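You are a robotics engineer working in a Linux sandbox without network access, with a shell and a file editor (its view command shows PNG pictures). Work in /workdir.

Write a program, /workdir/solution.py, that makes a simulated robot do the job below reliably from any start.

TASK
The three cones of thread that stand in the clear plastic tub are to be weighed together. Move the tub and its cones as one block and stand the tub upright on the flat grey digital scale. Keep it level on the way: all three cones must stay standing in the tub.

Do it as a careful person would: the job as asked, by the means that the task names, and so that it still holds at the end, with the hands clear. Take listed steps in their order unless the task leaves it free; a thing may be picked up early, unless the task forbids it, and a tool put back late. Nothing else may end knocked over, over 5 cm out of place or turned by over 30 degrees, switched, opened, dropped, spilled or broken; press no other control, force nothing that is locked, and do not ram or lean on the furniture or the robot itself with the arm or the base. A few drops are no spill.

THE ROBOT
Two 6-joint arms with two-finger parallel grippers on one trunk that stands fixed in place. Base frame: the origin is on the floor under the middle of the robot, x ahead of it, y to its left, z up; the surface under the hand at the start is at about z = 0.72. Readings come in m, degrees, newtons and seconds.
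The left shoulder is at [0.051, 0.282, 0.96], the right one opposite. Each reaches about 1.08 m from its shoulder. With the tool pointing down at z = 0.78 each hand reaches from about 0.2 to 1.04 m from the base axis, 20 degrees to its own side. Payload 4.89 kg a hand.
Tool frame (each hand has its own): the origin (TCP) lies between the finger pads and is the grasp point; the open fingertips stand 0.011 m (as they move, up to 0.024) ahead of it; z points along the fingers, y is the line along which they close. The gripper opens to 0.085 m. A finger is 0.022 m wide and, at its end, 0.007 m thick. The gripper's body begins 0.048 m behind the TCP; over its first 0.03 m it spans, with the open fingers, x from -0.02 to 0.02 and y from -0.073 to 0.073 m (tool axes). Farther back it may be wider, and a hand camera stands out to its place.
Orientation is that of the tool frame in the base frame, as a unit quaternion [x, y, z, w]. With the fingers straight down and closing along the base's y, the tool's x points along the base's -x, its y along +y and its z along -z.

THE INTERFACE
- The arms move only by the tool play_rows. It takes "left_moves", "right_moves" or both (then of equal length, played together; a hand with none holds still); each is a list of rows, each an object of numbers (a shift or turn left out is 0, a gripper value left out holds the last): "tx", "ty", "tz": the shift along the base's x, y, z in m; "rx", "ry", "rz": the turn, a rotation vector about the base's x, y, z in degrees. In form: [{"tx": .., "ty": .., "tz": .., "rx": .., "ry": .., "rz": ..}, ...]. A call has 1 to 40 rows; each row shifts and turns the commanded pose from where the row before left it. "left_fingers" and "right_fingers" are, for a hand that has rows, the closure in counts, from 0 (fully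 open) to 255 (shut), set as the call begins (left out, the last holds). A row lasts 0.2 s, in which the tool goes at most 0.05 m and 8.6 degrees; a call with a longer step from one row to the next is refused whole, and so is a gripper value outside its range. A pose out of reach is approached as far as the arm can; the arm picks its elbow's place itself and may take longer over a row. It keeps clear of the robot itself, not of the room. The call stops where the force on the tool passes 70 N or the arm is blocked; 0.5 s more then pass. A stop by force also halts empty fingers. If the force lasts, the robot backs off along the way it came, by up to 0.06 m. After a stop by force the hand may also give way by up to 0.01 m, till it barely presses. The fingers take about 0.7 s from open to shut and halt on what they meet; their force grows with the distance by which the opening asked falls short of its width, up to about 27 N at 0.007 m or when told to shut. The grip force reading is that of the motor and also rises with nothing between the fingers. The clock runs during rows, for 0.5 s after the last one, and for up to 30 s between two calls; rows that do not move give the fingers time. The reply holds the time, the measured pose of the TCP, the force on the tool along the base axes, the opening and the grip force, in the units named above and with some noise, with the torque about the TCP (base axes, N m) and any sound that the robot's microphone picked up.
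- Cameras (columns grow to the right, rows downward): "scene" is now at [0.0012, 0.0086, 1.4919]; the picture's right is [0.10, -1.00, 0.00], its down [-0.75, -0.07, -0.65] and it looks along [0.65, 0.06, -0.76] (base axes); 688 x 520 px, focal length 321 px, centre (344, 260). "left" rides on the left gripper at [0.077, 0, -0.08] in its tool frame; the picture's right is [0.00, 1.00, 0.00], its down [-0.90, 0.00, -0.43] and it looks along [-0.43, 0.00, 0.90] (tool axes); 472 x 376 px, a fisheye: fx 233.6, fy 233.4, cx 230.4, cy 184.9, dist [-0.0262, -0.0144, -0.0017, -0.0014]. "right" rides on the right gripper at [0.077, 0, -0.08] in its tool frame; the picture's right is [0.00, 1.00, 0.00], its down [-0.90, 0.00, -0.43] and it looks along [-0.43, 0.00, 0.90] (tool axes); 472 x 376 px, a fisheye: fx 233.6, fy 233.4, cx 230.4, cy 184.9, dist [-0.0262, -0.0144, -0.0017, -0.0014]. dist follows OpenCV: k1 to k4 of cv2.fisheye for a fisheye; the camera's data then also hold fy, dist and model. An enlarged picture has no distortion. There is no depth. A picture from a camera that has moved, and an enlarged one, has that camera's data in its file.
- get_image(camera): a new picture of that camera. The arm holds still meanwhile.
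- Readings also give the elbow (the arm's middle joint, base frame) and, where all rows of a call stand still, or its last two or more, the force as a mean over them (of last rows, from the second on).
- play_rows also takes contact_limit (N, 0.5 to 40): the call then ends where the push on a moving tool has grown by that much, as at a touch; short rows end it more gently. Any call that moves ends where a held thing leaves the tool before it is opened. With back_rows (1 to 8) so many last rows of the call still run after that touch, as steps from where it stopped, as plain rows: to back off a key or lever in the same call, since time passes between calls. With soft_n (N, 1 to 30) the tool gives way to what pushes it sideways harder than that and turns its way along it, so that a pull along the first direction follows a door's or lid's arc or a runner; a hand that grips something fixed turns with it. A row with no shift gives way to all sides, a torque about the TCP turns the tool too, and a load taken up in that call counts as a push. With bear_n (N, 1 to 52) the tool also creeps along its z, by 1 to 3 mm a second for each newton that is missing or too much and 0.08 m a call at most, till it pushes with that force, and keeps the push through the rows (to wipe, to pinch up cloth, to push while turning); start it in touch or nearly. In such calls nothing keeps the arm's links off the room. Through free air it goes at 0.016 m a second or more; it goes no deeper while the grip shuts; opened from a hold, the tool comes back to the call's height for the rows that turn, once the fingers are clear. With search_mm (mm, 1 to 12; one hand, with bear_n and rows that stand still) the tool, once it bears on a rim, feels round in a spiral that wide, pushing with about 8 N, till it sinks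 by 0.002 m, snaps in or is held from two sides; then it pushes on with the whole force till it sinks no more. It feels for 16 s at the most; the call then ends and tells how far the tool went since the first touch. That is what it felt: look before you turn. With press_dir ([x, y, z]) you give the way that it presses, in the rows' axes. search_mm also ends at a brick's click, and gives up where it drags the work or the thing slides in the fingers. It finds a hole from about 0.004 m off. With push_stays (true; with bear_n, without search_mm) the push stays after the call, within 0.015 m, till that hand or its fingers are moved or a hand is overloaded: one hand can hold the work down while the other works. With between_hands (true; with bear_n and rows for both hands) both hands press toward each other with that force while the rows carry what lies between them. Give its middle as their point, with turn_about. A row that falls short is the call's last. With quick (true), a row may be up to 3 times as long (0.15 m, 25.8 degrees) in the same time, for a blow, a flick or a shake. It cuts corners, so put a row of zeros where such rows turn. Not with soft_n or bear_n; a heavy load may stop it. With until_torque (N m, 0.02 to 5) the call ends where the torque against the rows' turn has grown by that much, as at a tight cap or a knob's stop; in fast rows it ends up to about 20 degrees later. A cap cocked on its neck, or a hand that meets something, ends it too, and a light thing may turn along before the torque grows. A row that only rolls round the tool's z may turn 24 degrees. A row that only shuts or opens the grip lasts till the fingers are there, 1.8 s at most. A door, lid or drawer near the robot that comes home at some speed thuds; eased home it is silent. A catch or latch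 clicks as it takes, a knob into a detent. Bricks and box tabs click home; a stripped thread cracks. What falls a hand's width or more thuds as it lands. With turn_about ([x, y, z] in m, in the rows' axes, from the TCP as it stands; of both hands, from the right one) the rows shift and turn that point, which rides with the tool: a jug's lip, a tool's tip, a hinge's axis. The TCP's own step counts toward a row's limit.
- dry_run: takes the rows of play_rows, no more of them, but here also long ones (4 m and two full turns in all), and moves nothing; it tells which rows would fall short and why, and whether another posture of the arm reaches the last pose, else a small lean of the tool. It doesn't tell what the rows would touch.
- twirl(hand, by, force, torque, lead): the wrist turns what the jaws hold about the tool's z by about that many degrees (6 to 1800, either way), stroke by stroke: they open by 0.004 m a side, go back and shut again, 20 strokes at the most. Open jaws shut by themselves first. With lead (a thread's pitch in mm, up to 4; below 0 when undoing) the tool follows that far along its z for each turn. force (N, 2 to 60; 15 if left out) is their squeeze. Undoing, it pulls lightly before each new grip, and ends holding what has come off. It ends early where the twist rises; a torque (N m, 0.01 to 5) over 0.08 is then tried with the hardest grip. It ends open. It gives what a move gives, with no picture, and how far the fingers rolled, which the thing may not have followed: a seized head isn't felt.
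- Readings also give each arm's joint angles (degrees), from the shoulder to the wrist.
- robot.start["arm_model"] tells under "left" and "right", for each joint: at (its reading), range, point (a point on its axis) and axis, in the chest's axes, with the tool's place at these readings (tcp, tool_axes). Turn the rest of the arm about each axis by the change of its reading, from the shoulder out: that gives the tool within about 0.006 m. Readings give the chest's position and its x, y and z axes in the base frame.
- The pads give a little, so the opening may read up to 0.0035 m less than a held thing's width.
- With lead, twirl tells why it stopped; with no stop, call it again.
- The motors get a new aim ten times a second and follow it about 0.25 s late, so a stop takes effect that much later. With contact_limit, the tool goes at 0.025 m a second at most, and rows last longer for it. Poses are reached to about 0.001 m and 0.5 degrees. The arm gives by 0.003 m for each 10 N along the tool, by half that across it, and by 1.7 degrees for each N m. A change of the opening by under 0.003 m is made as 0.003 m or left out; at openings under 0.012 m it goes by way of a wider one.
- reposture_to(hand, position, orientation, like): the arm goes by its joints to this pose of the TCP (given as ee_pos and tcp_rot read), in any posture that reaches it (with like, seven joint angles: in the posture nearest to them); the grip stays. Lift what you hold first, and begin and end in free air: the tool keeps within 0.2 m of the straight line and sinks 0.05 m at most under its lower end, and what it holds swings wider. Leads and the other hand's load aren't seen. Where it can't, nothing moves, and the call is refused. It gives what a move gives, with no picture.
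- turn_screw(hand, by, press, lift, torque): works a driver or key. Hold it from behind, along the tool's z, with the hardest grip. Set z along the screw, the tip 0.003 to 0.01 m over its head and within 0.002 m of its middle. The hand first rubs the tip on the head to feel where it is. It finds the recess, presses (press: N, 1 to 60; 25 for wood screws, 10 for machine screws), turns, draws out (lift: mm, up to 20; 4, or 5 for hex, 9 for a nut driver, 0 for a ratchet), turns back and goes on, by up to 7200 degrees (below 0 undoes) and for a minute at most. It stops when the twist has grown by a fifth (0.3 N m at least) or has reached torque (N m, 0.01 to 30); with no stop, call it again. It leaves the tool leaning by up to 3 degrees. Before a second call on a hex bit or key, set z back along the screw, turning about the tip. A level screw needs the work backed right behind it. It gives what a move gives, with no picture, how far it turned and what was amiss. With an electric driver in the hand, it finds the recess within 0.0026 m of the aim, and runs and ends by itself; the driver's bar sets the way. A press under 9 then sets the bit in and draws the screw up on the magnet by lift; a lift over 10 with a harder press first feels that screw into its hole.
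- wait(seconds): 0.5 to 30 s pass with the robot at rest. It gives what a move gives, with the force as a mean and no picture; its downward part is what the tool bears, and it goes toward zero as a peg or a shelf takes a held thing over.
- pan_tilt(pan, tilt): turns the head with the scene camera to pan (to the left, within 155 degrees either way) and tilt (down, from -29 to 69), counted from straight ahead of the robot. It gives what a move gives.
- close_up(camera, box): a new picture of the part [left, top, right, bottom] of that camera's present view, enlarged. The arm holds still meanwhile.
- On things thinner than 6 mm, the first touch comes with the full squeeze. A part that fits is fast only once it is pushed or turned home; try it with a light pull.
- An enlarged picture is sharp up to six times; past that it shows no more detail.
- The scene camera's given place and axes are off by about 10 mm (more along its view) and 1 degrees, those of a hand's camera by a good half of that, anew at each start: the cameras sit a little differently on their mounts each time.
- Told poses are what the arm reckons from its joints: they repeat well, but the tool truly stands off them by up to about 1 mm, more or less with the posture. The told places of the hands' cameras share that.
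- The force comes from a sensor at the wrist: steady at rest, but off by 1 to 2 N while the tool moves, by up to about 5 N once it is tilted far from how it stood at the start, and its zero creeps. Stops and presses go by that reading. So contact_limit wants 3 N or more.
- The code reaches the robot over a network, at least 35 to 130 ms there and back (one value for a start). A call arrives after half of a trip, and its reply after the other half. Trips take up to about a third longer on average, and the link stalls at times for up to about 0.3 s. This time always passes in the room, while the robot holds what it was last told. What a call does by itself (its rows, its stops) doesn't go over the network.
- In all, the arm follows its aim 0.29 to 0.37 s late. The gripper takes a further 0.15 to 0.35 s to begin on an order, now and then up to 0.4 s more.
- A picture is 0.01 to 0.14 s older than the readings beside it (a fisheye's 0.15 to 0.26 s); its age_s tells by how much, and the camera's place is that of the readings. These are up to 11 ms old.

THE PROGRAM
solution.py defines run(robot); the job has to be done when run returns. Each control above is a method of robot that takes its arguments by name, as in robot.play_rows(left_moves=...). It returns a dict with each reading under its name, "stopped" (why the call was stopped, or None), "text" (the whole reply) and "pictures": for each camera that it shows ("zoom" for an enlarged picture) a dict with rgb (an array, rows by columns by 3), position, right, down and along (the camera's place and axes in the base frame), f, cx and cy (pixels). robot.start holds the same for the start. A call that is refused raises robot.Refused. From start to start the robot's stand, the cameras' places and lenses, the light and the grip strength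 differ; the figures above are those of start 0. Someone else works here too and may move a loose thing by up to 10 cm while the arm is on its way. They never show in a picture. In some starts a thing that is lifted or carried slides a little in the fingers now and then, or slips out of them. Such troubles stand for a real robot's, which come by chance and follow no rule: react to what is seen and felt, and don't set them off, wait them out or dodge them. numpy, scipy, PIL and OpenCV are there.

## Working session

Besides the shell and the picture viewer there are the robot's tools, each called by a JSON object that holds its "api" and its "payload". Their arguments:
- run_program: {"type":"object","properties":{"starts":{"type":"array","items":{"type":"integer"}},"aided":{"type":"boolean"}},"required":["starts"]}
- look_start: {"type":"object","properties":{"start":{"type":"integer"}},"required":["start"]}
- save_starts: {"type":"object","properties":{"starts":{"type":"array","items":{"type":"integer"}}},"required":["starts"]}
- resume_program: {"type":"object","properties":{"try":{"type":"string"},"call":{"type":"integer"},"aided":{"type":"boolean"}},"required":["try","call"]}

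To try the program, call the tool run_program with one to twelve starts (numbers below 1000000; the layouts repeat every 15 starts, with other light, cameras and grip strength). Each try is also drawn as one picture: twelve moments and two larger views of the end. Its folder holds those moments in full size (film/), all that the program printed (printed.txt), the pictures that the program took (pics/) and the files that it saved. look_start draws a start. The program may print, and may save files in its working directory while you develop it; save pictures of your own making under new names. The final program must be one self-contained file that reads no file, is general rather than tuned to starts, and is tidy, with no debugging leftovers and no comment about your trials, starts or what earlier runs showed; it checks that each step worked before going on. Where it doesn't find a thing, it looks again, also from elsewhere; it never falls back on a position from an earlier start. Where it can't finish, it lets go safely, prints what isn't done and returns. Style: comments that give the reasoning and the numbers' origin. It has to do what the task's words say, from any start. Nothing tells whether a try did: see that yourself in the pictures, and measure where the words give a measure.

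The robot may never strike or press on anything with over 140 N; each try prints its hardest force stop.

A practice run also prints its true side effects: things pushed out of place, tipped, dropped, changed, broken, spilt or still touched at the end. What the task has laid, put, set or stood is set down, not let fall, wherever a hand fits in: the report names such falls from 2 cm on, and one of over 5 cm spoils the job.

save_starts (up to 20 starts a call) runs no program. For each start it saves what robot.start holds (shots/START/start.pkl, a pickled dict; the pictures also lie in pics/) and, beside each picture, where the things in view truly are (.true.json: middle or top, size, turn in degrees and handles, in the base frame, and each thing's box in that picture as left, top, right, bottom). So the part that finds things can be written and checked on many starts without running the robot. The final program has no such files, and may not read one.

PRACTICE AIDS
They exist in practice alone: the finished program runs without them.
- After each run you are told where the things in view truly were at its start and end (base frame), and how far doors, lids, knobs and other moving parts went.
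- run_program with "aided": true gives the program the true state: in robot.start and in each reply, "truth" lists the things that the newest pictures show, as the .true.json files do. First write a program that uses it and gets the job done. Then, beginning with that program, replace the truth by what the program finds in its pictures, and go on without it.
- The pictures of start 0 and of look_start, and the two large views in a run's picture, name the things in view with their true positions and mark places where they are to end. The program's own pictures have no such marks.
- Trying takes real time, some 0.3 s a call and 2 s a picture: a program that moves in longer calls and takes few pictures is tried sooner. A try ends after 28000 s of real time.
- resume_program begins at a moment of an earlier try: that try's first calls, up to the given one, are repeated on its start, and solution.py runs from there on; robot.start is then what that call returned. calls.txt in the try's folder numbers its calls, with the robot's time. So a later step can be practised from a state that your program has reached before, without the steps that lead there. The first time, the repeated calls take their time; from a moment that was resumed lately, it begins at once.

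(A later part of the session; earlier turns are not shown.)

{"api": "run_program", "payload": {"starts": [1,3,11,7], "aided": true}}

```text
start 1: the program ran to its end; ended at 117 s after 87 calls; force stops 0; side effects: none; picture: runs/011_start1/film.png
truly, at the start (base frame, m): closet tub middle [0.948, -0.113, 0.776], turned 45.0 degrees; parcel scale pan top [0.727, 0.19, 0.738], turned -45.0 degrees; parcel scale middle [0.714, 0.177, 0.729], turned -45.0 degrees; folded baby t-shirt middle [0.541, 0.527, 0.729], turned -44.0 degrees; rolled socks middle [0.771, 0.53, 0.75], turned -25.0 degrees; parcel scale tare button middle [0.692, 0.077, 0.739], slid to -0.0 (shut 0.0, open 0.002); cone of thread middle [0.898, -0.163, 0.766], turned -45.0 degrees; cash box key middle [0.962, 0.399, 0.752], turned to 90.0 degrees (shut 0.0, open 90.0); cone of thread middle [0.948, -0.113, 0.772], turned -45.0 degrees
truly, at the end (base frame, m): closet tub middle [0.725, 0.191, 0.794], turned 136.0 degrees; parcel scale pan top [0.727, 0.19, 0.738], turned -45.0 degrees; folded baby t-shirt middle [0.541, 0.527, 0.729], turned -44.0 degrees; cone of thread middle [0.675, 0.24, 0.784], turned 46.0 degrees; cone of thread middle [0.725, 0.191, 0.79], turned 46.0 degrees
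truly, parts that move: parcel scale tare button slides from 0 (shut) to 2 (open) mm: -0 at the start, -0 to -0 on the way, -0 at the end; cash box key turns from 0 (shut) to 90 (open) degrees: 90 at the start, 90 to 90 on the way, 90 at the end; ink pad lid turns from 0 (shut) to 180 (open) degrees: 180 at the start, 180 to 180 on the way, 180 at the end
The tub stands on the scale; -1 of 3 cones are seen standing in it.

start 3: the program ran to its end; ended at 150 s after 105 calls; force stops 0; side effects: none; picture: runs/011_start3/film.png
truly, at the start (base frame, m): closet tub middle [0.877, -0.184, 0.776], turned 45.0 degrees; parcel scale pan top [0.656, 0.119, 0.738], turned -45.0 degrees; parcel scale middle [0.643, 0.106, 0.729], turned -45.0 degrees; parcel scale tare button middle [0.622, 0.006, 0.739], slid to -0.0 (shut 0.0, open 0.002); cash box key middle [0.891, 0.329, 0.752], turned to 90.0 degrees (shut 0.0, open 90.0); rolled socks middle [0.7, 0.46, 0.75], turned -25.0 degrees; rubber stamp middle [0.94, 0.177, 0.759], turned -40.0 degrees; cone of thread middle [0.827, -0.233, 0.766], turned -45.0 degrees; cash box lid middle [0.953, 0.387, 0.796], turned to -0.0 degrees (shut 0.0, open 105.0); cone of thread middle [0.877, -0.184, 0.772], turned -45.0 degrees; folded baby t-shirt middle [0.47, 0.456, 0.729], turned -44.0 degrees; cash box middle [0.955, 0.389, 0.746], turned -45.0 degrees; battery desk lamp middle [0.785, 0.559, 0.948], turned -45.0 degrees; ink pad middle [1.035, 0.116, 0.728], turned -45.0 degrees
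truly, at the end (base frame, m): closet tub middle [0.659, 0.12, 0.794], turned 136.0 degrees; parcel scale pan top [0.656, 0.119, 0.738], turned -45.0 degrees; folded baby t-shirt middle [0.47, 0.456, 0.729], turned -44.0 degrees; cone of thread middle [0.61, 0.171, 0.784], turned 46.0 degrees; rolled socks middle [0.7, 0.46, 0.75], turned -25.0 degrees; cone of thread middle [0.661, 0.122, 0.79], turned 46.0 degrees
truly, parts that move: parcel scale tare button slides from 0 (shut) to 2 (open) mm: -0 at the start, -0 to -0 on the way, -0 at the end; cash box key turns from 0 (shut) to 90 (open) degrees: 90 at the start, 90 to 90 on the way, 90 at the end; cash box lid turns from 0 (shut) to 105 (open) degrees: -0 at the start, -0 to -0 on the way, -0 at the end; ink pad lid turns from 0 (shut) to 180 (open) degrees: 180 at the start, 180 to 180 on the way, 180 at the end
The tub has slid in the fingers; setting it down for a fresh grip.
The tub stands on the scale; -1 of 3 cones are seen standing in it.

start 11: the program ran to its end; ended at 116 s after 88 calls; force stops 0; side effects: none; picture: runs/011_start11/film.png
truly, at the start (base frame, m): closet tub middle [0.912, -0.148, 0.776], turned 45.0 degrees; parcel scale pan top [0.692, 0.154, 0.738], turned -45.0 degrees; rolled socks middle [0.735, 0.495, 0.75], turned -25.0 degrees; parcel scale middle [0.679, 0.141, 0.729], turned -45.0 degrees; cash box key middle [0.926, 0.364, 0.752], turned to 90.0 degrees (shut 0.0, open 90.0); cash box lid middle [0.988, 0.422, 0.796], turned to -0.0 degrees (shut 0.0, open 105.0); folded baby t-shirt middle [0.506, 0.491, 0.729], turned -44.0 degrees; parcel scale tare button middle [0.657, 0.042, 0.739], slid to -0.0 (shut 0.0, open 0.002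); cone of thread middle [0.863, -0.198, 0.766], turned -45.0 degrees; rubber stamp middle [0.976, 0.212, 0.759], turned -40.0 degrees; battery desk lamp middle [0.821, 0.594, 0.948], turned -45.0 degrees; cash box middle [0.99, 0.424, 0.746], turned -45.0 degrees; cone of thread middle [0.912, -0.148, 0.772], turned -45.0 degrees; battery desk lamp switch middle [0.905, 0.612, 0.742], slid to -0.0 (shut 0.0, open 0.002); iron heat dial middle [0.7, 0.714, 0.81], turned to 0.0 degrees (shut 0.0, open 270.0)
truly, at the end (base frame, m): closet tub middle [0.694, 0.152, 0.794], turned 135.0 degrees; parcel scale pan top [0.692, 0.154, 0.738], turned -45.0 degrees; folded baby t-shirt middle [0.506, 0.491, 0.729], turned -44.0 degrees; cone of thread middle [0.645, 0.202, 0.784], turned 45.0 degrees; cone of thread middle [0.694, 0.152, 0.79], turned 45.0 degrees
truly, parts that move: cash box key turns from 0 (shut) to 90 (open) degrees: 90 at the start, 90 to 90 on the way, 90 at the end; cash box lid turns from 0 (shut) to 105 (open) degrees: -0 at the start, -0 to -0 on the way, -0 at the end; parcel scale tare button slides from 0 (shut) to 2 (open) mm: -0 at the start, -0 to -0 on the way, -0 at the end; battery desk lamp switch slides from 0 (shut) to 2 (open) mm: -0 at the start, -0 to -0 on the way, -0 at the end; iron heat dial turns from 0 (shut) to 270 (open) degrees: 0 at the start, 0 to 0 on the way, 0 at the end; ink pad lid turns from 0 (shut) to 180 (open) degrees: 180 at the start, 180 to 180 on the way, 180 at the end
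The tub stands on the scale; -1 of 3 cones are seen standing in it.

start 7: the program ran to its end; ended at 121 s after 91 calls; force stops 0; side effects: none; picture: runs/011_start7/film.png
truly, at the start (base frame, m): closet tub middle [0.948, -0.113, 0.776], turned 45.0 degrees; parcel scale pan top [0.727, 0.19, 0.738], turned -45.0 degrees; cone of thread middle [0.898, -0.163, 0.766], turned -45.0 degrees; parcel scale middle [0.714, 0.177, 0.729], turned -45.0 degrees; rolled socks middle [0.771, 0.53, 0.75], turned -25.0 degrees; cone of thread middle [0.948, -0.113, 0.772], turned -45.0 degrees; folded baby t-shirt middle [0.541, 0.527, 0.729], turned -44.0 degrees; parcel scale tare button middle [0.692, 0.077, 0.739], slid to -0.0 (shut 0.0, open 0.002); cash box key middle [0.962, 0.399, 0.752], turned to 90.0 degrees (shut 0.0, open 90.0); cone of thread middle [0.997, -0.064, 0.766], turned -45.0 degrees; cash box lid middle [1.024, 0.458, 0.796], turned to -0.0 degrees (shut 0.0, open 105.0); rubber stamp middle [1.011, 0.247, 0.759], turned -40.0 degrees; battery desk lamp middle [0.856, 0.63, 0.948], turned -45.0 degrees
truly, at the end (base frame, m): closet tub middle [0.726, 0.191, 0.794], turned 135.0 degrees; parcel scale pan top [0.727, 0.19, 0.738], turned -45.0 degrees; folded baby t-shirt middle [0.541, 0.527, 0.729], turned -44.0 degrees; cone of thread middle [0.676, 0.24, 0.784], turned 45.0 degrees; cone of thread middle [0.726, 0.191, 0.79], turned 45.0 degrees
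truly, parts that move: parcel scale tare button slides from 0 (shut) to 2 (open) mm: -0 at the start, -0 to -0 on the way, -0 at the end; cash box key turns from 0 (shut) to 90 (open) degrees: 90 at the start, 90 to 90 on the way, 90 at the end; cash box lid turns from 0 (shut) to 105 (open) degrees: -0 at the start, -0 to -0 on the way, -0 at the end; ink pad lid turns from 0 (shut) to 180 (open) degrees: 180 at the start, 180 to 180 on the way, 180 at the end
Trying again: the tub is no longer where it was seen.
The tub stands on the scale; -1 of 3 cones are seen standing in it.
```

```bash
cd /workdir && wc -l main.py wrap.py && cat main.py
```

```text
  667 main.py
   47 wrap.py
  714 total
"""Stand the tub with its three cones of thread on the digital scale.

The head camera finds the tub and the scale roughly, the right hand's camera
exactly. The right hand takes the tub by the middle of a long wall, so deep
that the palm lies on the rim: held that way it hangs level. It is carried
just clear of the table and of the scale, in short steps with a check of the
hold after each, and stood crosswise on the pan, which leaves the display and
the tare button free.

A place is [x, y, z, yaw]: the middle of a thing's foot in the base frame (m)
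and the heading of its long axis (degrees). A hold is [along, up, roll, pitch]:
how the tub has shifted (m) and turned (degrees) from its seat in the hand.
"""
import cv2
import numpy as np
from scipy.ndimage import (gaussian_filter, gaussian_filter1d, map_coordinates,
                           maximum_filter, maximum_filter1d)
from scipy.spatial.transform import Rotation

UP = np.array([0.0, 0.0, 1.0])
RIGHT_SHOULDER = np.array([0.051, -0.282, 0.96])
TABLE_Z = 0.72  # the surface height that the task gives

# Measures of the things in m; outlines are (length, width, corner radius).
TUB_RIM, TUB_FOOT, TUB_HEIGHT = (0.291, 0.211, 0.045), (0.235, 0.150, 0.030), 0.112
SCALE_PLATE, SCALE_HEIGHT = (0.220, 0.170, 0.020), 0.018
# From the scale's middle, with x pointing away from the display.
PAN = np.array([0.018, 0.0, SCALE_HEIGHT])
BUTTON = np.array([-0.086, -0.056, SCALE_HEIGHT + 0.003])

# The grip, in the tub's frame. The palm is 0.046 above the TCP when it meets the
# rim. The fingers point down and lie along the wall, which flares by 10 degrees.
GRIP_POINT = np.array([0.0, 0.090, TUB_HEIGHT - 0.046])
GRIP_ROTATION = Rotation.from_euler("x", -10, degrees=True) * Rotation.from_quat([0, 1, 0, 0])
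SEATED = np.zeros(4)
WRIST_GIVE = np.array([0, 0, 0.9, 0])  # 1.7 degrees a N m, under the tub's 0.5 N m
AJAR = 100  # closure for a 0.052 gap: wide of the rim, still short of the cones
HOVER, LOOK = 0.10, 0.17  # back from the grip: tips clear of the rim; whole tub in view

# The foot's clearance while carried. It is small so that a tub that slips has
# no height to fall from, and larger at the scale, which a 4 N nudge would shift.
OVER_TABLE, OVER_SCALE = 0.012, 0.015
LINE_UP = 0.245  # from the pan: half the tub's foot, half the scale and 0.04 between


class Trouble(Exception):
    """A step did not work out; the message says which."""


# ---------------------------------------------------------------- geometry

def heading(yaw):
    return np.array([np.cos(np.radians(yaw)), np.sin(np.radians(yaw)), 0.0])


def turn(axis, degrees):
    return Rotation.from_rotvec(np.asarray(axis) * degrees, degrees=True)


def pointing_down(yaw):
    """Fingers straight down; the hand's camera looks on towards the heading yaw."""
    return turn(UP, yaw) * Rotation.from_quat([0, 1, 0, 0])


def to_base(place, points):
    return turn(UP, place[3]).apply(points) + place[:3]


def to_local(place, points):
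    return turn(UP, -place[3]).apply(np.asarray(points) - place[:3])


def same_place(a, b, metres, degrees):
    """Outlines look the same after a half turn, so yaws are compared modulo 180."""
    return np.linalg.norm(a[:2] - b[:2]) < metres and abs((a[3] - b[3] + 90) % 180 - 90) < degrees


def near_side_yaw(yaw):
    """Of the tub's two yaws, the one whose +y wall faces the robot or its left."""
    return (yaw + 20) % 180 - 20


def hand_pose(tub, hold=SEATED, back=0.0):
    """The pose that has the tub level at that place, drawn back along the fingers by back."""
    slant = Rotation.from_euler("xy", hold[2:], degrees=True)
    rotation = turn(UP, tub[3]) * slant.inv() * GRIP_ROTATION
    return to_base(tub, GRIP_POINT - [hold[0], 0, hold[1]]) - rotation.apply([0, 0, back]), rotation


def held_points(pose, hold, points):
    """Where points of the tub's frame lie in the base frame while the hand is at pose."""
    attitude = pose[1] * GRIP_ROTATION.inv() * Rotation.from_euler("xy", hold[2:], degrees=True)
    return pose[0] + (points - GRIP_POINT + [hold[0], 0, hold[1]]) @ attitude.as_matrix().T


def off_middle(tub, distance):
    """The hold that lies so far from the wall's middle, towards the robot."""
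    return SEATED + [distance * np.sign(heading(tub[3]) @ (tub[:3] - RIGHT_SHOULDER)), 0, 0, 0]


class Shape:
    """A box with rounded corners, as points round its top and its foot."""

    def __init__(self, top, foot, height):
        self.height = height
        signs, normals = [], []
        for quarter in range(4):
            out, along = heading(90 * quarter), heading(90 * quarter + 90)
            for share in np.linspace(-0.9, 0.9, 13 if quarter % 2 else 9):
                signs.append(out + share * along)
                normals.append(out)
            for angle in (15, 45, 75):
                signs.append(out + along)
                normals.append(heading(90 * quarter + angle))
        self.normals = np.array(normals)
        self.top, self.foot = (
            np.array(signs) * [length / 2 - radius, width / 2 - radius, 0] + radius * self.normals
            for length, width, radius in (top, foot))
        self.top[:, 2] = height
        flare = np.sum((self.top - self.foot) * self.normals, axis=1)
        self.wall_normals = self.normals * height - np.outer(flare, UP)

    def silhouette(self, place, eye):
        """The outline seen from eye: the foot where a wall faces it, else the top."""
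        facing = np.sum((to_local(place, eye) - self.top) * self.wall_normals, axis=1) > 0
        return np.where(facing[:, None], self.foot, self.top)


TUB = Shape(TUB_RIM, TUB_FOOT, TUB_HEIGHT)
SCALE = Shape(SCALE_PLATE, SCALE_PLATE, SCALE_HEIGHT)


def gap_to_scale(scale, points):
    """The least distance of the points from the scale's plate; below 0 over it."""
    beyond = np.abs(to_local(scale, points)[..., :2]) - np.array(SCALE_PLATE[:2]) / 2
    return beyond.max(axis=-1).min()


# ------------------------------------------------------------------ vision

class View:
    """A picture with its camera. mount corrects the camera's told place and axes."""

    def __init__(self, picture, mount=np.zeros(6)):
        self.picture = picture
        # The weakest channel is high only for pale, colourless things such as
        # the tub and the scale; the offset keeps noise in the dark from counting.
        self.pale = picture["rgb"].min(axis=2) + 12.0
        self.remount(mount)

    def remount(self, mount):
        axes = np.array([self.picture[name] for name in ("right", "down", "along")], float)
        self.eye = np.array(self.picture["position"]) + mount[:3] @ axes
        self.axes = Rotation.from_rotvec(mount[3:]).as_matrix() @ axes

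    def project(self, points):
        """Pixels of base-frame points; NaN for those that the lens does not see."""
        lens = self.picture
        x, y, z = np.moveaxis((points - self.eye) @ self.axes.T, -1, 0)
        if lens.get("model") == "fisheye":
            radius = np.hypot(x, y) + 1e-9
            angle = np.arctan2(radius, z)
            gain = angle * np.polyval(np.r_[lens["dist"][::-1], 1], angle ** 2) / radius
            gain = np.where(angle < 1.0, gain, np.nan)  # the image circle ends at about 1 rad
        else:
            gain = 1 / np.where(z > 0.01, z, np.nan)
        return np.stack([lens["cx"] + lens["f"] * gain * x,
                         lens["cy"] + lens.get("fy", lens["f"]) * gain * y], axis=-1)

    def paleness(self, pixels):
        pixels = np.nan_to_num(pixels, nan=-9.0) - 0.5
        return map_coordinates(self.pale, [pixels[..., 1], pixels[..., 0]], order=1, cval=np.nan)

    def paleness_at(self, points):
        return self.paleness(self.project(points))


def search(view, shape, centre, span):
    """Rough places of a pale shape within span of centre, as (score, place), best first.

    Every place on a 0.01 m, 6 degree grid scores from -1 to 1 by how much of
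    its outline is paler just inside than just outside. Ratios are compared, so
    the light's strength does not matter.
    """
    cell, band, z = 0.005, 0.01, centre[2]
    inner = int(span / cell)
    pad = int((np.linalg.norm(shape.top[:, :2], axis=1).max() + band) / cell) + 2
    ticks = np.arange(-inner - pad, inner + pad + 1) * cell
    xs, ys = np.meshgrid(centre[0] + ticks, centre[1] + ticks, indexing="ij")
    foot_plan, top_plan = (
        gaussian_filter(np.log(view.paleness_at(np.dstack([xs, ys, np.full_like(xs, level)]))), 0.7)
        for level in (z, z + shape.height))

    def shifted(plan, offset):
        i, j = np.rint(offset[:2] / cell).astype(int) + pad
        return plan[i:i + 2 * inner + 1:2, j:j + 2 * inner + 1:2]

    xs, ys = shifted(xs, np.zeros(2)), shifted(ys, np.zeros(2))
    yaws = np.arange(0.0, 180.0, 6.0)
    scores = np.zeros(yaws.shape + xs.shape)
    for score, yaw in zip(scores, yaws):
        parts = (shape.foot, shape.top, shape.normals, shape.wall_normals)
        for foot, top, normal, wall in zip(*map(turn(UP, yaw).apply, parts)):
            facing = (view.eye - top - z * UP) @ wall > xs * wall[0] + ys * wall[1]
            steps = [shifted(plan, point - band * normal) - shifted(plan, point + band * normal)
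                     for plan, point in ((foot_plan, foot), (top_plan, top))]
            score += np.nan_to_num(np.tanh(np.where(facing, *steps) / 0.3))
    best, best_yaw = scores.max(axis=0) / len(shape.normals), yaws[scores.argmax(axis=0)]
    peaks = sorted(zip(*np.nonzero(best == maximum_filter(best, 9))), key=lambda at: -best[at])
    return [(best[at], np.array([xs[at], ys[at], z, best_yaw[at]])) for at in peaks[:3]]


def find_edges(view, shape, place, reach):
    """For each outline point, the pale-to-dark edge within about reach (m) of it.

    Gives the points that have one, the edges' pixels and the outward
    directions in the picture, scaled so that they turn pixels into metres.
    """
    points = shape.silhouette(place, view.eye)
    pixels, ahead, outside = (view.project(to_base(place, points + 0.001 * step))
                              for step in (0, np.cross(UP, shape.normals), shape.normals))
    along = (ahead - pixels) / np.linalg.norm(ahead - pixels, axis=1, keepdims=True)
    across = along[:, ::-1] * [1, -1]
    pixels_per_m = np.sum(across * (outside - pixels), axis=1, keepdims=True) / 0.001
    across, pixels_per_m = across * np.sign(pixels_per_m), np.abs(pixels_per_m)

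    offsets = np.arange(-30, 30.1, 0.25)
    lines = pixels[:, None] + offsets[:, None] * across[:, None]
    profiles = np.mean([view.paleness(lines + k * along[:, None]) for k in range(-2, 3)], axis=0)
    # The fall per pixel, in units of the grain, which grows with the root of the brightness.
    fall = np.nan_to_num(-4 * gaussian_filter1d(profiles, 3, order=1) / np.sqrt(profiles))
    window = np.maximum(reach * pixels_per_m, 2.5)
    peaks = (fall == maximum_filter1d(fall, 3)) & (np.abs(offsets) <= window)
    merit = np.where(peaks, fall * np.exp(-0.5 * (offsets / window) ** 2), 0)
    found = merit.max(axis=1) > 0.3
    edges = pixels + offsets[merit.argmax(axis=1), None] * across
    return points[found], edges[found], (across / pixels_per_m)[found]


def fit(views, shape, place, calibrate=False):
    """Pull a rough place onto the edges in the views.

    Gives the place, the share of the outline that lies on an edge and, with
    calibrate, the correction of the mount of the one camera that took the views.
    """
    # The unknowns count in units of their expected error: that of the search
    # for x, y and yaw, that which the task names for a hand camera's mount.
    unit = np.array([0.02, 0.02, 5.0] + calibrate * ([0.006] * 3 + [np.radians(0.6)] * 3))

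    def placed(unknowns):
        change = unknowns * unit
        if calibrate:
            for view in views:
                view.remount(change[3:])
        return place + [change[0], change[1], 0, change[2]]

    def misses(unknowns):
        at = placed(unknowns)
        return np.nan_to_num(np.concatenate([
            np.sum((view.project(to_base(at, points)) - edges) * outward, axis=1)
            for view, (points, edges, outward) in zip(views, seen)]), nan=1.0)

    unknowns, steps = np.zeros(len(unit)), np.eye(len(unit))
    for reach in (0.02, 0.01, 0.005, 0.003):
        seen = [find_edges(view, shape, placed(unknowns), reach) for view in views]
        for _ in range(4):
            # Gauss-Newton; an edge is good to 0.002 m, and far ones (clutter) lose their say.
            miss = misses(unknowns)
            slopes = np.array([(misses(unknowns + 1e-4 * step) - miss) / 1e-4 for step in steps])
            weighted = slopes / (0.002 * (1 + (2.5 * miss / reach) ** 2)) ** 2
            unknowns -= np.linalg.solve(weighted @ slopes.T + steps, weighted @ miss + unknowns)
    share = np.sum(np.abs(misses(unknowns)) < 0.003) / (len(views) * len(shape.normals))
    return placed(unknowns), share, (unknowns * unit)[3:]


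def find_button(view, scale, span):
    """The tare button's middle, if it shows within span of where it belongs, else None."""
    ticks = np.arange(-span, span, 0.001)
    spots = to_base(scale, BUTTON + [[x, y, 0] for x in ticks for y in ticks])
    ring = np.array([heading(angle) for angle in range(0, 360, 20)])
    # A dark disc of radius 0.009 with a white letter in its middle, pale all round.
    disc, plate = (view.paleness_at(spots[:, None] + radius * ring) for radius in (0.0065, 0.012))
    contrast = np.nan_to_num(1 - np.percentile(disc, 70, axis=1) / np.percentile(plate, 10, axis=1))
    return spots[contrast.argmax()] if contrast.max() > 0.15 else None


CELL = 0.0015  # the grid on which cones are compared: about a pixel at their distance


def cone_edges(view, pose, hold, xs, zs):
    """The edges in the upright plane along the tub's middle, where the cones stand.

    xs and zs are ranges of cells. Only an edge's direction is kept (as the
    doubled angle), not its sign or strength, which change with the light.
    """
    x, z = np.meshgrid(np.arange(*xs) * CELL, np.arange(*zs) * CELL)
    image = np.log(view.paleness_at(held_points(pose, hold, np.dstack([x, 0 * x, z]))))
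    dx, dz = (np.nan_to_num(gaussian_filter(image, 0.8, order=order)) for order in ((0, 1), (1, 0)))
    edges = np.dstack([dx * dx - dz * dz, 2 * dx * dz]) / (dx * dx + dz * dz + 0.03 ** 2)[..., None]
    return edges.astype(np.float32)


def measure_hold(seated_view, seated_pose, view, pose):
    """The hold that best explains how the cones have moved since the grip, and its match (0 to 1).

    The cones are the one opaque mark on the clear tub. The two that the
    fingers do not hide lie from -0.10 to 0.03 m along it.
    """
    pattern = cone_edges(seated_view, seated_pose, SEATED, (-67, 20), (-8, 66))
    best, best_match = SEATED, 0.0
    for roll in range(-4, 21):
        for pitch in range(-10, 11, 2):
            # 10 more cells to either side and 28 below cover a slide till the rim is at the pads.
< truncated lines 318-365 >
...ft + 1e-12), 0, 1) if stopped else 1
        self.aim = self.aim[0] + done * shift, turn(spin, done) * self.aim[1]
        # The tub's load bends the arm by up to 0.003 m and 2 degrees; more is a shortfall.
        shift, spin = self.way_to(reached)
        short = np.linalg.norm(shift) > 0.008 or np.linalg.norm(spin) > 5
        if short or self.read("opening") > 0.018:  # an empty hand is where it is commanded
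            self.aim = reached
        if short:
            raise Trouble(f"the {self.side} hand did not get where it was sent")
        return stopped

    def fingers(self, closure):
        self.reading = self.robot.play_rows(
            **{f"{self.side}_moves": [{}] * 3, f"{self.side}_fingers": int(np.clip(closure, 0, 255))})

    def park(self):
        """High up and to its own side, out of the other arm's and the head camera's way."""
        self.move((np.array([0.42, 0.36, 1.05] if self.side == "left" else [0.55, -0.40, 1.05]),
                   pointing_down(0)))


# ---------------------------------------------------------------------- job

class Job:
    def __init__(self, robot):
        self.robot = robot
        self.arm = Arm(robot, "right")
        self.mount = np.zeros(6)  # correction of the right hand's camera
        self.scale = None  # its yaw points away from the display
        self.head_error = None  # what the head camera's place for the scale is off by
        self.tub = None  # where it stands or is held, level
        self.at_wall = False  # whether the fingers are down beside the tub's wall
        self.hold = SEATED

    # Finding things.

    def picture(self, camera):
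        picture = self.robot.get_image(camera=camera)["pictures"][camera]
        return View(picture, self.mount) if camera == "right" else View(picture)

    def sightings(self, shape):
        """Likely places of a thing in the head camera, which turns on if none of them holds."""
        for pan in (None, 0, -35, 35):
            self.arm.park()
            if pan is not None:
                self.robot.pan_tilt(pan=pan, tilt=45)
            view = self.picture("scene")
            # The square ahead of the robot that the hands can work in. An outline
            # scores 0.8 or more; clutter that matches two of its sides, less than 0.7.
            for score, place in search(view, shape, [0.7, 0.0, TABLE_Z], 0.55):
                if score > 0.7:
                    yield fit([view], shape, place)[0]

    def scale_from_head(self, near):
        """The scale's place as the head camera has it, or None where it is hidden."""
        view = self.picture("scene")
        place, share, _ = fit([view], SCALE, search(view, SCALE, near, 0.13)[0][1])
        place[3] = near[3] + (place[3] - near[3] + 90) % 180 - 90
        return place if share > 0.5 else None

    def measure_scale(self, rough):
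        """Measure the scale and the hand camera's mount together; False if no scale is there.

        The wrist turns by half a circle between the views, so that the mount's
        error, over 0.01 m on the table, shows with opposite signs.
        """
        views = []
        lean_axis = np.cross(UP, RIGHT_SHOULDER - rough[:3])
        leans = [turn(lean_axis / np.linalg.norm(lean_axis), degrees) for degrees in (0, 10, 20, 30)]
        for yaw, aside in ((135, -0.03), (45, 0.0), (-45, 0.03)):
            # From 0.21 m up the scale fills the picture above the fingers.
            # Where that is out of reach, the view leans towards the shoulder.
            offset = 0.02 * heading(yaw) + [0, aside, 0.21]
            pose = self.arm.first_in_reach(
                (rough[:3] + lean.apply(offset), lean * pointing_down(yaw)) for lean in leans)
            if pose is None:
                return False
            self.arm.move(pose)
            views.append(self.picture("right"))
        place, share, mount = fit(views, SCALE, search(views[1], SCALE, rough, 0.06)[0][1], True)
        ends = [end for end in (place, place + [0, 0, 0, 180])
                if sum(find_button(view, end, 0.005) is not None for view in views) >= 2]
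        if share < 0.75 or len(ends) != 1:
            return False
        self.scale, self.mount = ends[0], mount
        return True

    def find_scale(self):
        for rough in self.sightings(SCALE):
            if self.measure_scale(rough):
                # The head camera keeps watch on the scale from here on. Its
                # error can be taken only if the scale has stayed put meanwhile.
                self.arm.park()
                seen = self.scale_from_head(self.scale)
                if seen is not None and same_place(seen, rough, 0.008, 4):
                    self.head_error = seen - self.scale
                    return
                self.scale = None
        raise Trouble("the scale was not found")

    def watch_scale(self):
        seen = self.scale_from_head(self.scale + self.head_error)
        if seen is not None and not same_place(seen - self.head_error, self.scale, 0.008, 4):
            print("The scale has been moved; following it.")
            self.scale = seen - self.head_error

    def standing(self, place):
        """That place of the tub, at the height of what lies under its middle."""
        on_scale = gap_to_scale(self.scale, place[:3]) < 0
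        return np.array([place[0], place[1], TABLE_Z + on_scale * SCALE_HEIGHT, near_side_yaw(place[3])])

    def measure_tub(self, rough):
        """Measure the tub from above its wall. Gives the view, or None if no tub is there."""
        for _ in range(3):
            rough = self.standing(rough)
            pose = self.arm.first_in_reach(
                hand_pose(rough, off_middle(rough, distance), LOOK) for distance in np.arange(0, 0.2, 0.04))
            if pose is None:
                return None
            self.arm.move(pose)
            view = self.picture("right")
            place, share, _ = fit([view], TUB, search(view, TUB, rough, 0.13)[0][1])
            if share > 0.55 and same_place(place, rough, 0.02, 8):
                self.tub = self.standing(place)
                return view
            if share < 0.35:
                return None
            rough = place  # seen from off to one side: look again from the proper spot
        return None

    def find_tub(self):
        view = None if self.tub is None else self.measure_tub(self.tub)
        if view is None:
            view = next(filter(None, map(self.measure_tub, self.sightings(TUB))), None)
        if view is None:
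            raise Trouble("the tub was not found")
        return view

    # Taking hold and letting go.

    def seat(self):
        """Sink along the wall till the palm meets the rim; False if it is not met there."""
        self.hold = self.hold * [1, 0, 0, 0]
        for _ in range(3):  # the sensor's wander can end a move early, so it is taken up again
            touched = self.arm.move(hand_pose(self.tub, self.hold, -0.008), step=0.002, touch=3)
            if self.arm.aim[0][2] < self.tub[2] + GRIP_POINT[2] + 0.003:
                return touched
        return False

    def take_hold(self):
        self.arm.fingers(AJAR)
        self.arm.move(hand_pose(self.tub, self.hold, HOVER))
        place, share, _ = fit([self.picture("right")], TUB, self.tub)
        if share < 0.35 or not same_place(place, self.tub, 0.01, 4):
            raise Trouble("the tub is no longer where it was seen")
        self.at_wall = True
        if self.arm.move(hand_pose(self.tub, self.hold, 0.012), step=0.005, touch=4) or not self.seat():
            raise Trouble("the hand did not seat on the tub's rim")
        self.arm.fingers(255)
        if not 0.008 < self.arm.read("opening") < 0.016:  # the wall reads 0.012
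            raise Trouble("the fingers did not close on the tub's wall")

    def let_go(self):
        """Stand a held tub on what is under it, open and draw the hand out."""
        if not self.at_wall:
            return
        if 0.006 < self.arm.read("opening") < 0.03:
            self.tub = self.standing(self.tub)
            # 8 N is the tub's 5.3 N handed over and a light push: then the whole foot is down.
            self.arm.move(hand_pose(self.tub, self.hold, -0.006), step=0.003, touch=8)
            # After a slide the rim's lip lies on the outer pad, which would drag the tub as it
            # opens. So loosen by 0.008 m (3000 counts a metre) and sink to full depth first.
            self.arm.fingers(255 - 3000 * (self.arm.read("opening") + 0.008))
            self.seat()
        start, rotation = self.arm.aim
        clear = start - rotation.apply([0, 0, self.tub[2] + GRIP_POINT[2] + HOVER - start[2]]), rotation
        for closure in (AJAR, AJAR - 25, AJAR - 50):
            self.arm.fingers(closure)
            if not self.arm.move(clear, step=0.005, touch=3):
                self.at_wall = False
                return
            # A finger has caught the lip: give it back and open wider.
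            self.arm.move((self.arm.aim[0] - 0.006 * UP, rotation), step=0.002, touch=4)
        raise Trouble("the hand is caught on the tub's rim")

    # Carrying.

    def goal(self):
        return np.r_[to_base(self.scale, PAN), near_side_yaw(self.scale[3] + 90)]

    def gap(self, tub):
        return gap_to_scale(self.scale, to_base(tub, TUB.foot))

    def next_place(self):
        """One step on: turn crosswise, line up beside the scale, then in along the long axis.

        That way the foot never passes over the button. None once over the pan.
        """
        goal, place = self.goal(), self.tub.copy()
        if same_place(place, goal, 0.004, 3):
            return None
        place[3] += np.clip(goal[3] - place[3], -23, 23)
        if abs(goal[3] - self.tub[3]) < 3:
            along, across = to_local(goal, place[:3])[:2]
            stop = np.clip(along, -LINE_UP, LINE_UP) if abs(across) > 0.006 else 0
            way = (to_base(goal, [stop, 0, 0]) - place[:3])[:2]
            # Steps at the scale are short: a slip within one can shift it by 0.02 m at most.
            place[:2] += way * min(1, (0.045 if self.gap(place) > 0.06 else 0.02) / np.linalg.norm(way))
        at_scale = min(self.gap(place), self.gap(self.tub)) < 0.03
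        place[2] = TABLE_Z + (SCALE_HEIGHT + OVER_SCALE if at_scale else OVER_TABLE)
        return place

    def check_hold(self, seated):
        """Bring hold and tub up to date (z: the foot's lowest point). False if the grip is poor."""
        if self.arm.read("opening") < 0.006:
            raise Trouble("the tub has slipped out of the fingers")
        hold, match = measure_hold(*seated, self.picture("right"), self.arm.pose())
        if match > 0.25:  # the same cones in another light match by about 0.5
            self.hold = hold
        middle, end = held_points(self.arm.pose(), self.hold, np.array([[0, 0, 0], [0.1, 0, 0]]))
        yaw = np.degrees(np.arctan2(*(end - middle)[1::-1]))
        self.tub = np.r_[middle[:2], held_points(self.arm.pose(), self.hold, TUB.foot)[:, 2].min(), yaw]
        # A weak grip lets the wall roll by up to 8 degrees, till the rim meets a finger's link.
        # That is only to be levelled; a tub that has left the palm can swing and slide on.
        return match > 0.25 and hold[1] > -0.009 and hold[2] < 11 and abs(hold[3]) < 5

    def carry(self):
        """Carry the held tub towards the pan, till it is there or needs a fresh grip."""
        seated = self.picture("right"), self.arm.pose()
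        halts = 0
        for _ in range(60):  # about 25 steps are needed
            place = self.next_place()
            if place is None:
                return
            if self.tub[2] < place[2] - 0.006:
                # Rise and level on the spot first. No stop by touch: the weight would count as one.
                place = np.r_[self.tub[:2], place[2], self.tub[3]]
                self.arm.move(hand_pose(place, self.hold + WRIST_GIVE), step=0.004)
            else:
                halted = self.arm.move(hand_pose(place, self.hold + WRIST_GIVE), step=0.005, touch=4)
                halts = halts + 1 if halted else 0
            if halts > 3:
                raise Trouble("something is in the tub's way")
            # Half over the scale the tub cannot be stood level; there it is righted in the hand.
            if not self.check_hold(seated) and (self.gap(self.tub) > 0.005
                                                or same_place(self.tub, self.goal(), 0.04, 10)):
                print("The tub has slid in the fingers; setting it down for a fresh grip.")
                return
            if 0 < self.gap(self.tub) < 0.1:
                self.watch_scale()
        raise Trouble("the tub makes no headway")

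    # The whole job.

    def is_placed(self, view):
        """Whether the tub in that view stands crosswise on the middle of the pan."""
        if self.gap(self.tub) > 0:
            return False
        # The tub hides most of the scale, but the button tells if it has been shifted.
        button = find_button(view, self.scale, 0.03)
        if button is not None:
            self.scale[:2] += (button - to_base(self.scale, BUTTON))[:2]
        return same_place(self.tub, self.goal(), 0.012, 8)

    def move_tub(self):
        """Grip the tub once and bring it as far as that grip allows."""
        holds = (off_middle(self.tub, distance) for distance in (0.0, 0.04, 0.075, 0.09))
        hold = next((hold for hold in holds if self.arm.can_reach(hand_pose(self.tub, hold, HOVER))), None)
        if hold is None:
            raise Trouble("the tub is out of reach")
        self.hold = hold
        self.take_hold()
        if hold[0]:
            # Held off its middle it would tip, so it is only drawn nearer along the table.
            self.tub[:3] -= (hold[0] + 0.02 * np.sign(hold[0])) * heading(self.tub[3])
            self.arm.move(hand_pose(self.tub, hold), step=0.004, touch=10)
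        else:
            self.carry()

    def run(self):
        Arm(self.robot, "left").park()
        self.find_scale()
        for _ in range(15):
            view = self.find_tub()
            if self.is_placed(view):
                cones = count_standing_cones(view, self.tub)
                print(f"The tub stands on the scale; {cones} of 3 cones are seen standing in it.")
                return
            try:
                self.move_tub()
            except Trouble as trouble:
                print(f"Trying again: {trouble}.")
            self.let_go()
        raise Trouble("the tub would not stay in the grip")


def run(robot):
    job = Job(robot)
    try:
        job.run()
    except (Trouble, robot.Refused) as trouble:
        print(f"Not done, the tub is not known to stand on the scale: {trouble}.")
    try:
        job.let_go()
        job.arm.park()
    except (Trouble, robot.Refused) as trouble:
        print(f"The right hand could not be taken clear: {trouble}.")
```

```bash
cd /workdir && cat wrap.py && ls runs | tail -20
```

```text
# ---- development logging
import json as _json, functools as _ft
_LOG = open("log.txt", "w")
def _log(*a):
    import builtins
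    builtins.print(*a, file=_LOG, flush=True)
def print(*a):
    import builtins
    builtins.print(*a); _log("PRINT", *a)
def _fmt(x):
    if isinstance(x, np.ndarray): return np.array2string(x, precision=4, suppress_small=True, max_line_width=200)
    if isinstance(x, (tuple, list)): return "(" + ", ".join(map(_fmt, x)) + ")"
    if isinstance(x, float): return "%.3f" % x
    return str(x)
def _trace(f, name):
    @_ft.wraps(f)
    def g(*a, **k):
        r = f(*a, **k); _log("   ", name, "->", _fmt(r if name != "search" else r[:2])); return r
    return g
for _n in ("fit", "search", "find_button", "count_standing_cones", "measure_hold"):
    globals()[_n] = _trace(globals()[_n], _n)
_ch = Job.check_hold
def _c(self, *a):
    r = _ch(self, *a); _log("    check", r, _fmt(self.tub), "gap %.3f" % self.gap(self.tub)); return r
Job.check_hold = _c
class _Robot:
    def __init__(s, r): s._r = r; s.n = 0
    def __getattr__(s, name):
        f = getattr(s._r, name)
        if name not in ("play_rows", "wait", "get_image", "dry_run", "pan_tilt"): return f
        def g(**k):
            r = f(**k); s.n += 1
            if name in ("play_rows", "wait"):
                _log(s.n, name[:4], r["time_s"], "STOP" if r["stopped"] else "-", *[r["right_" + q] for q in ("ee_pos", "force", "wrist_torque", "opening", "gripper_force")], {q: v for q, v in k.items() if "moves" not in q and q != "seconds"} or "")
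                extra = [l[:110] for l in r["text"].split("\n") if not l.startswith(("time_s", "left_", "right_", "chest", "head", "right joints", "left joints")) and "changed by as much" not in l]
                if extra: _log("   !!", extra)
            elif name == "dry_run": _log(s.n, "dry", r["text"][:100].replace("\n", " "))
            else: _log(s.n, name, k)
            for t in r.get("truth", []) if name == "get_image" else []:
                if t["name"] in ("closet tub", "parcel scale"): _log("      truth", t["name"], t["centre"], t["yaw"], t["tilt"], t["foot_top_z"])
            return r
        return g
_run = run
def run(robot):
    _run(_Robot(robot))
007_start5
007_start6
007_start7
007_start8
007_start9
008_start6
008_start9
009_start1
009_start11
009_start3
009_start5
009_start7
009_start9
010_start1
010_start11
010_start3
011_start1
011_start11
011_start3
011_start7
```

```bash
cd /workdir && sed -n 310,385p main.py
```

```text
    best, best_match = SEATED, 0.0
    for roll in range(-4, 21):
        for pitch in range(-10, 11, 2):
            # 10 more cells to either side and 28 below cover a slide till the rim is at the pads.
            edges = cone_edges(view, pose, np.array([0, 0, roll, pitch]), (-77, 30), (-36, 68))
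            _, match, _, (column, row) = cv2.minMaxLoc(cv2.matchTemplate(edges, pattern, cv2.TM_CCORR_NORMED))
            if match > best_match:
                best, best_match = np.array([(column - 10) * CELL, (row - 28) * CELL, roll, pitch]), match
    return best, best_match


def count_standing_cones(view, tub):
    return -1


# --------------------------------------------------------------------- arms

class Arm:
    """Straight moves of one hand to poses in the base frame."""

    def __init__(self, robot, side):
        self.robot, self.side, self.reading = robot, side, robot.start
        self.aim = self.pose()  # rows count from the commanded pose, so it is kept here

    def read(self, name):
        return np.array(self.reading[f"{self.side}_{name}"])

    def pose(self):
        return self.read("ee_pos"), Rotation.from_quat(self.read("tcp_rot"))

    def way_to(self, pose):
        return pose[0] - self.aim[0], (pose[1] * self.aim[1].inv()).as_rotvec(degrees=True)

    def rows(self, shift, spin, count):
        row = dict(zip(("tx", "ty", "tz", "rx", "ry", "rz"), map(float, np.r_[shift, spin] / count)))
        return {f"{self.side}_moves": [row] * count}

    def can_reach(self, pose):
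        reply = self.robot.dry_run(**self.rows(*self.way_to(pose), 1))
        return "hand would fall short" not in reply["text"]

    def first_in_reach(self, poses):
        return next(filter(self.can_reach, poses), None)

    def move(self, pose, step=0.035, touch=None):
        """Go to pose by step (m) a row. True if a touch of that many newtons ended it early."""
        shift, spin = self.way_to(pose)
        count = min(40, int(max(np.linalg.norm(shift) / step, np.linalg.norm(spin) / 7)) + 1)
        limit = {"contact_limit": touch} if touch else {}
        self.reading = self.robot.play_rows(**self.rows(shift, spin, count), **limit)
        stopped, reached = bool(self.reading["stopped"]), self.pose()
        done = np.clip((reached[0] - self.aim[0]) @ shift / (shift @ shift + 1e-12), 0, 1) if stopped else 1
        self.aim = self.aim[0] + done * shift, turn(spin, done) * self.aim[1]
        # The tub's load bends the arm by up to 0.003 m and 2 degrees; more is a shortfall.
        shift, spin = self.way_to(reached)
        short = np.linalg.norm(shift) > 0.008 or np.linalg.norm(spin) > 5
        if short or self.read("opening") > 0.018:  # an empty hand is where it is commanded
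            self.aim = reached
        if short:
            raise Trouble(f"the {self.side} hand did not get where it was sent")
        return stopped

    def fingers(self, closure):
        self.reading = self.robot.play_rows(
            **{f"{self.side}_moves": [{}] * 3, f"{self.side}_fingers": int(np.clip(closure, 0, 255))})

    def park(self):
        """High up and to its own side, out of the other arm's and the head camera's way."""
        self.move((np.array([0.42, 0.36, 1.05] if self.side == "left" else [0.55, -0.40, 1.05]),
                   pointing_down(0)))


# ---------------------------------------------------------------------- job

class Job:
    def __init__(self, robot):
```

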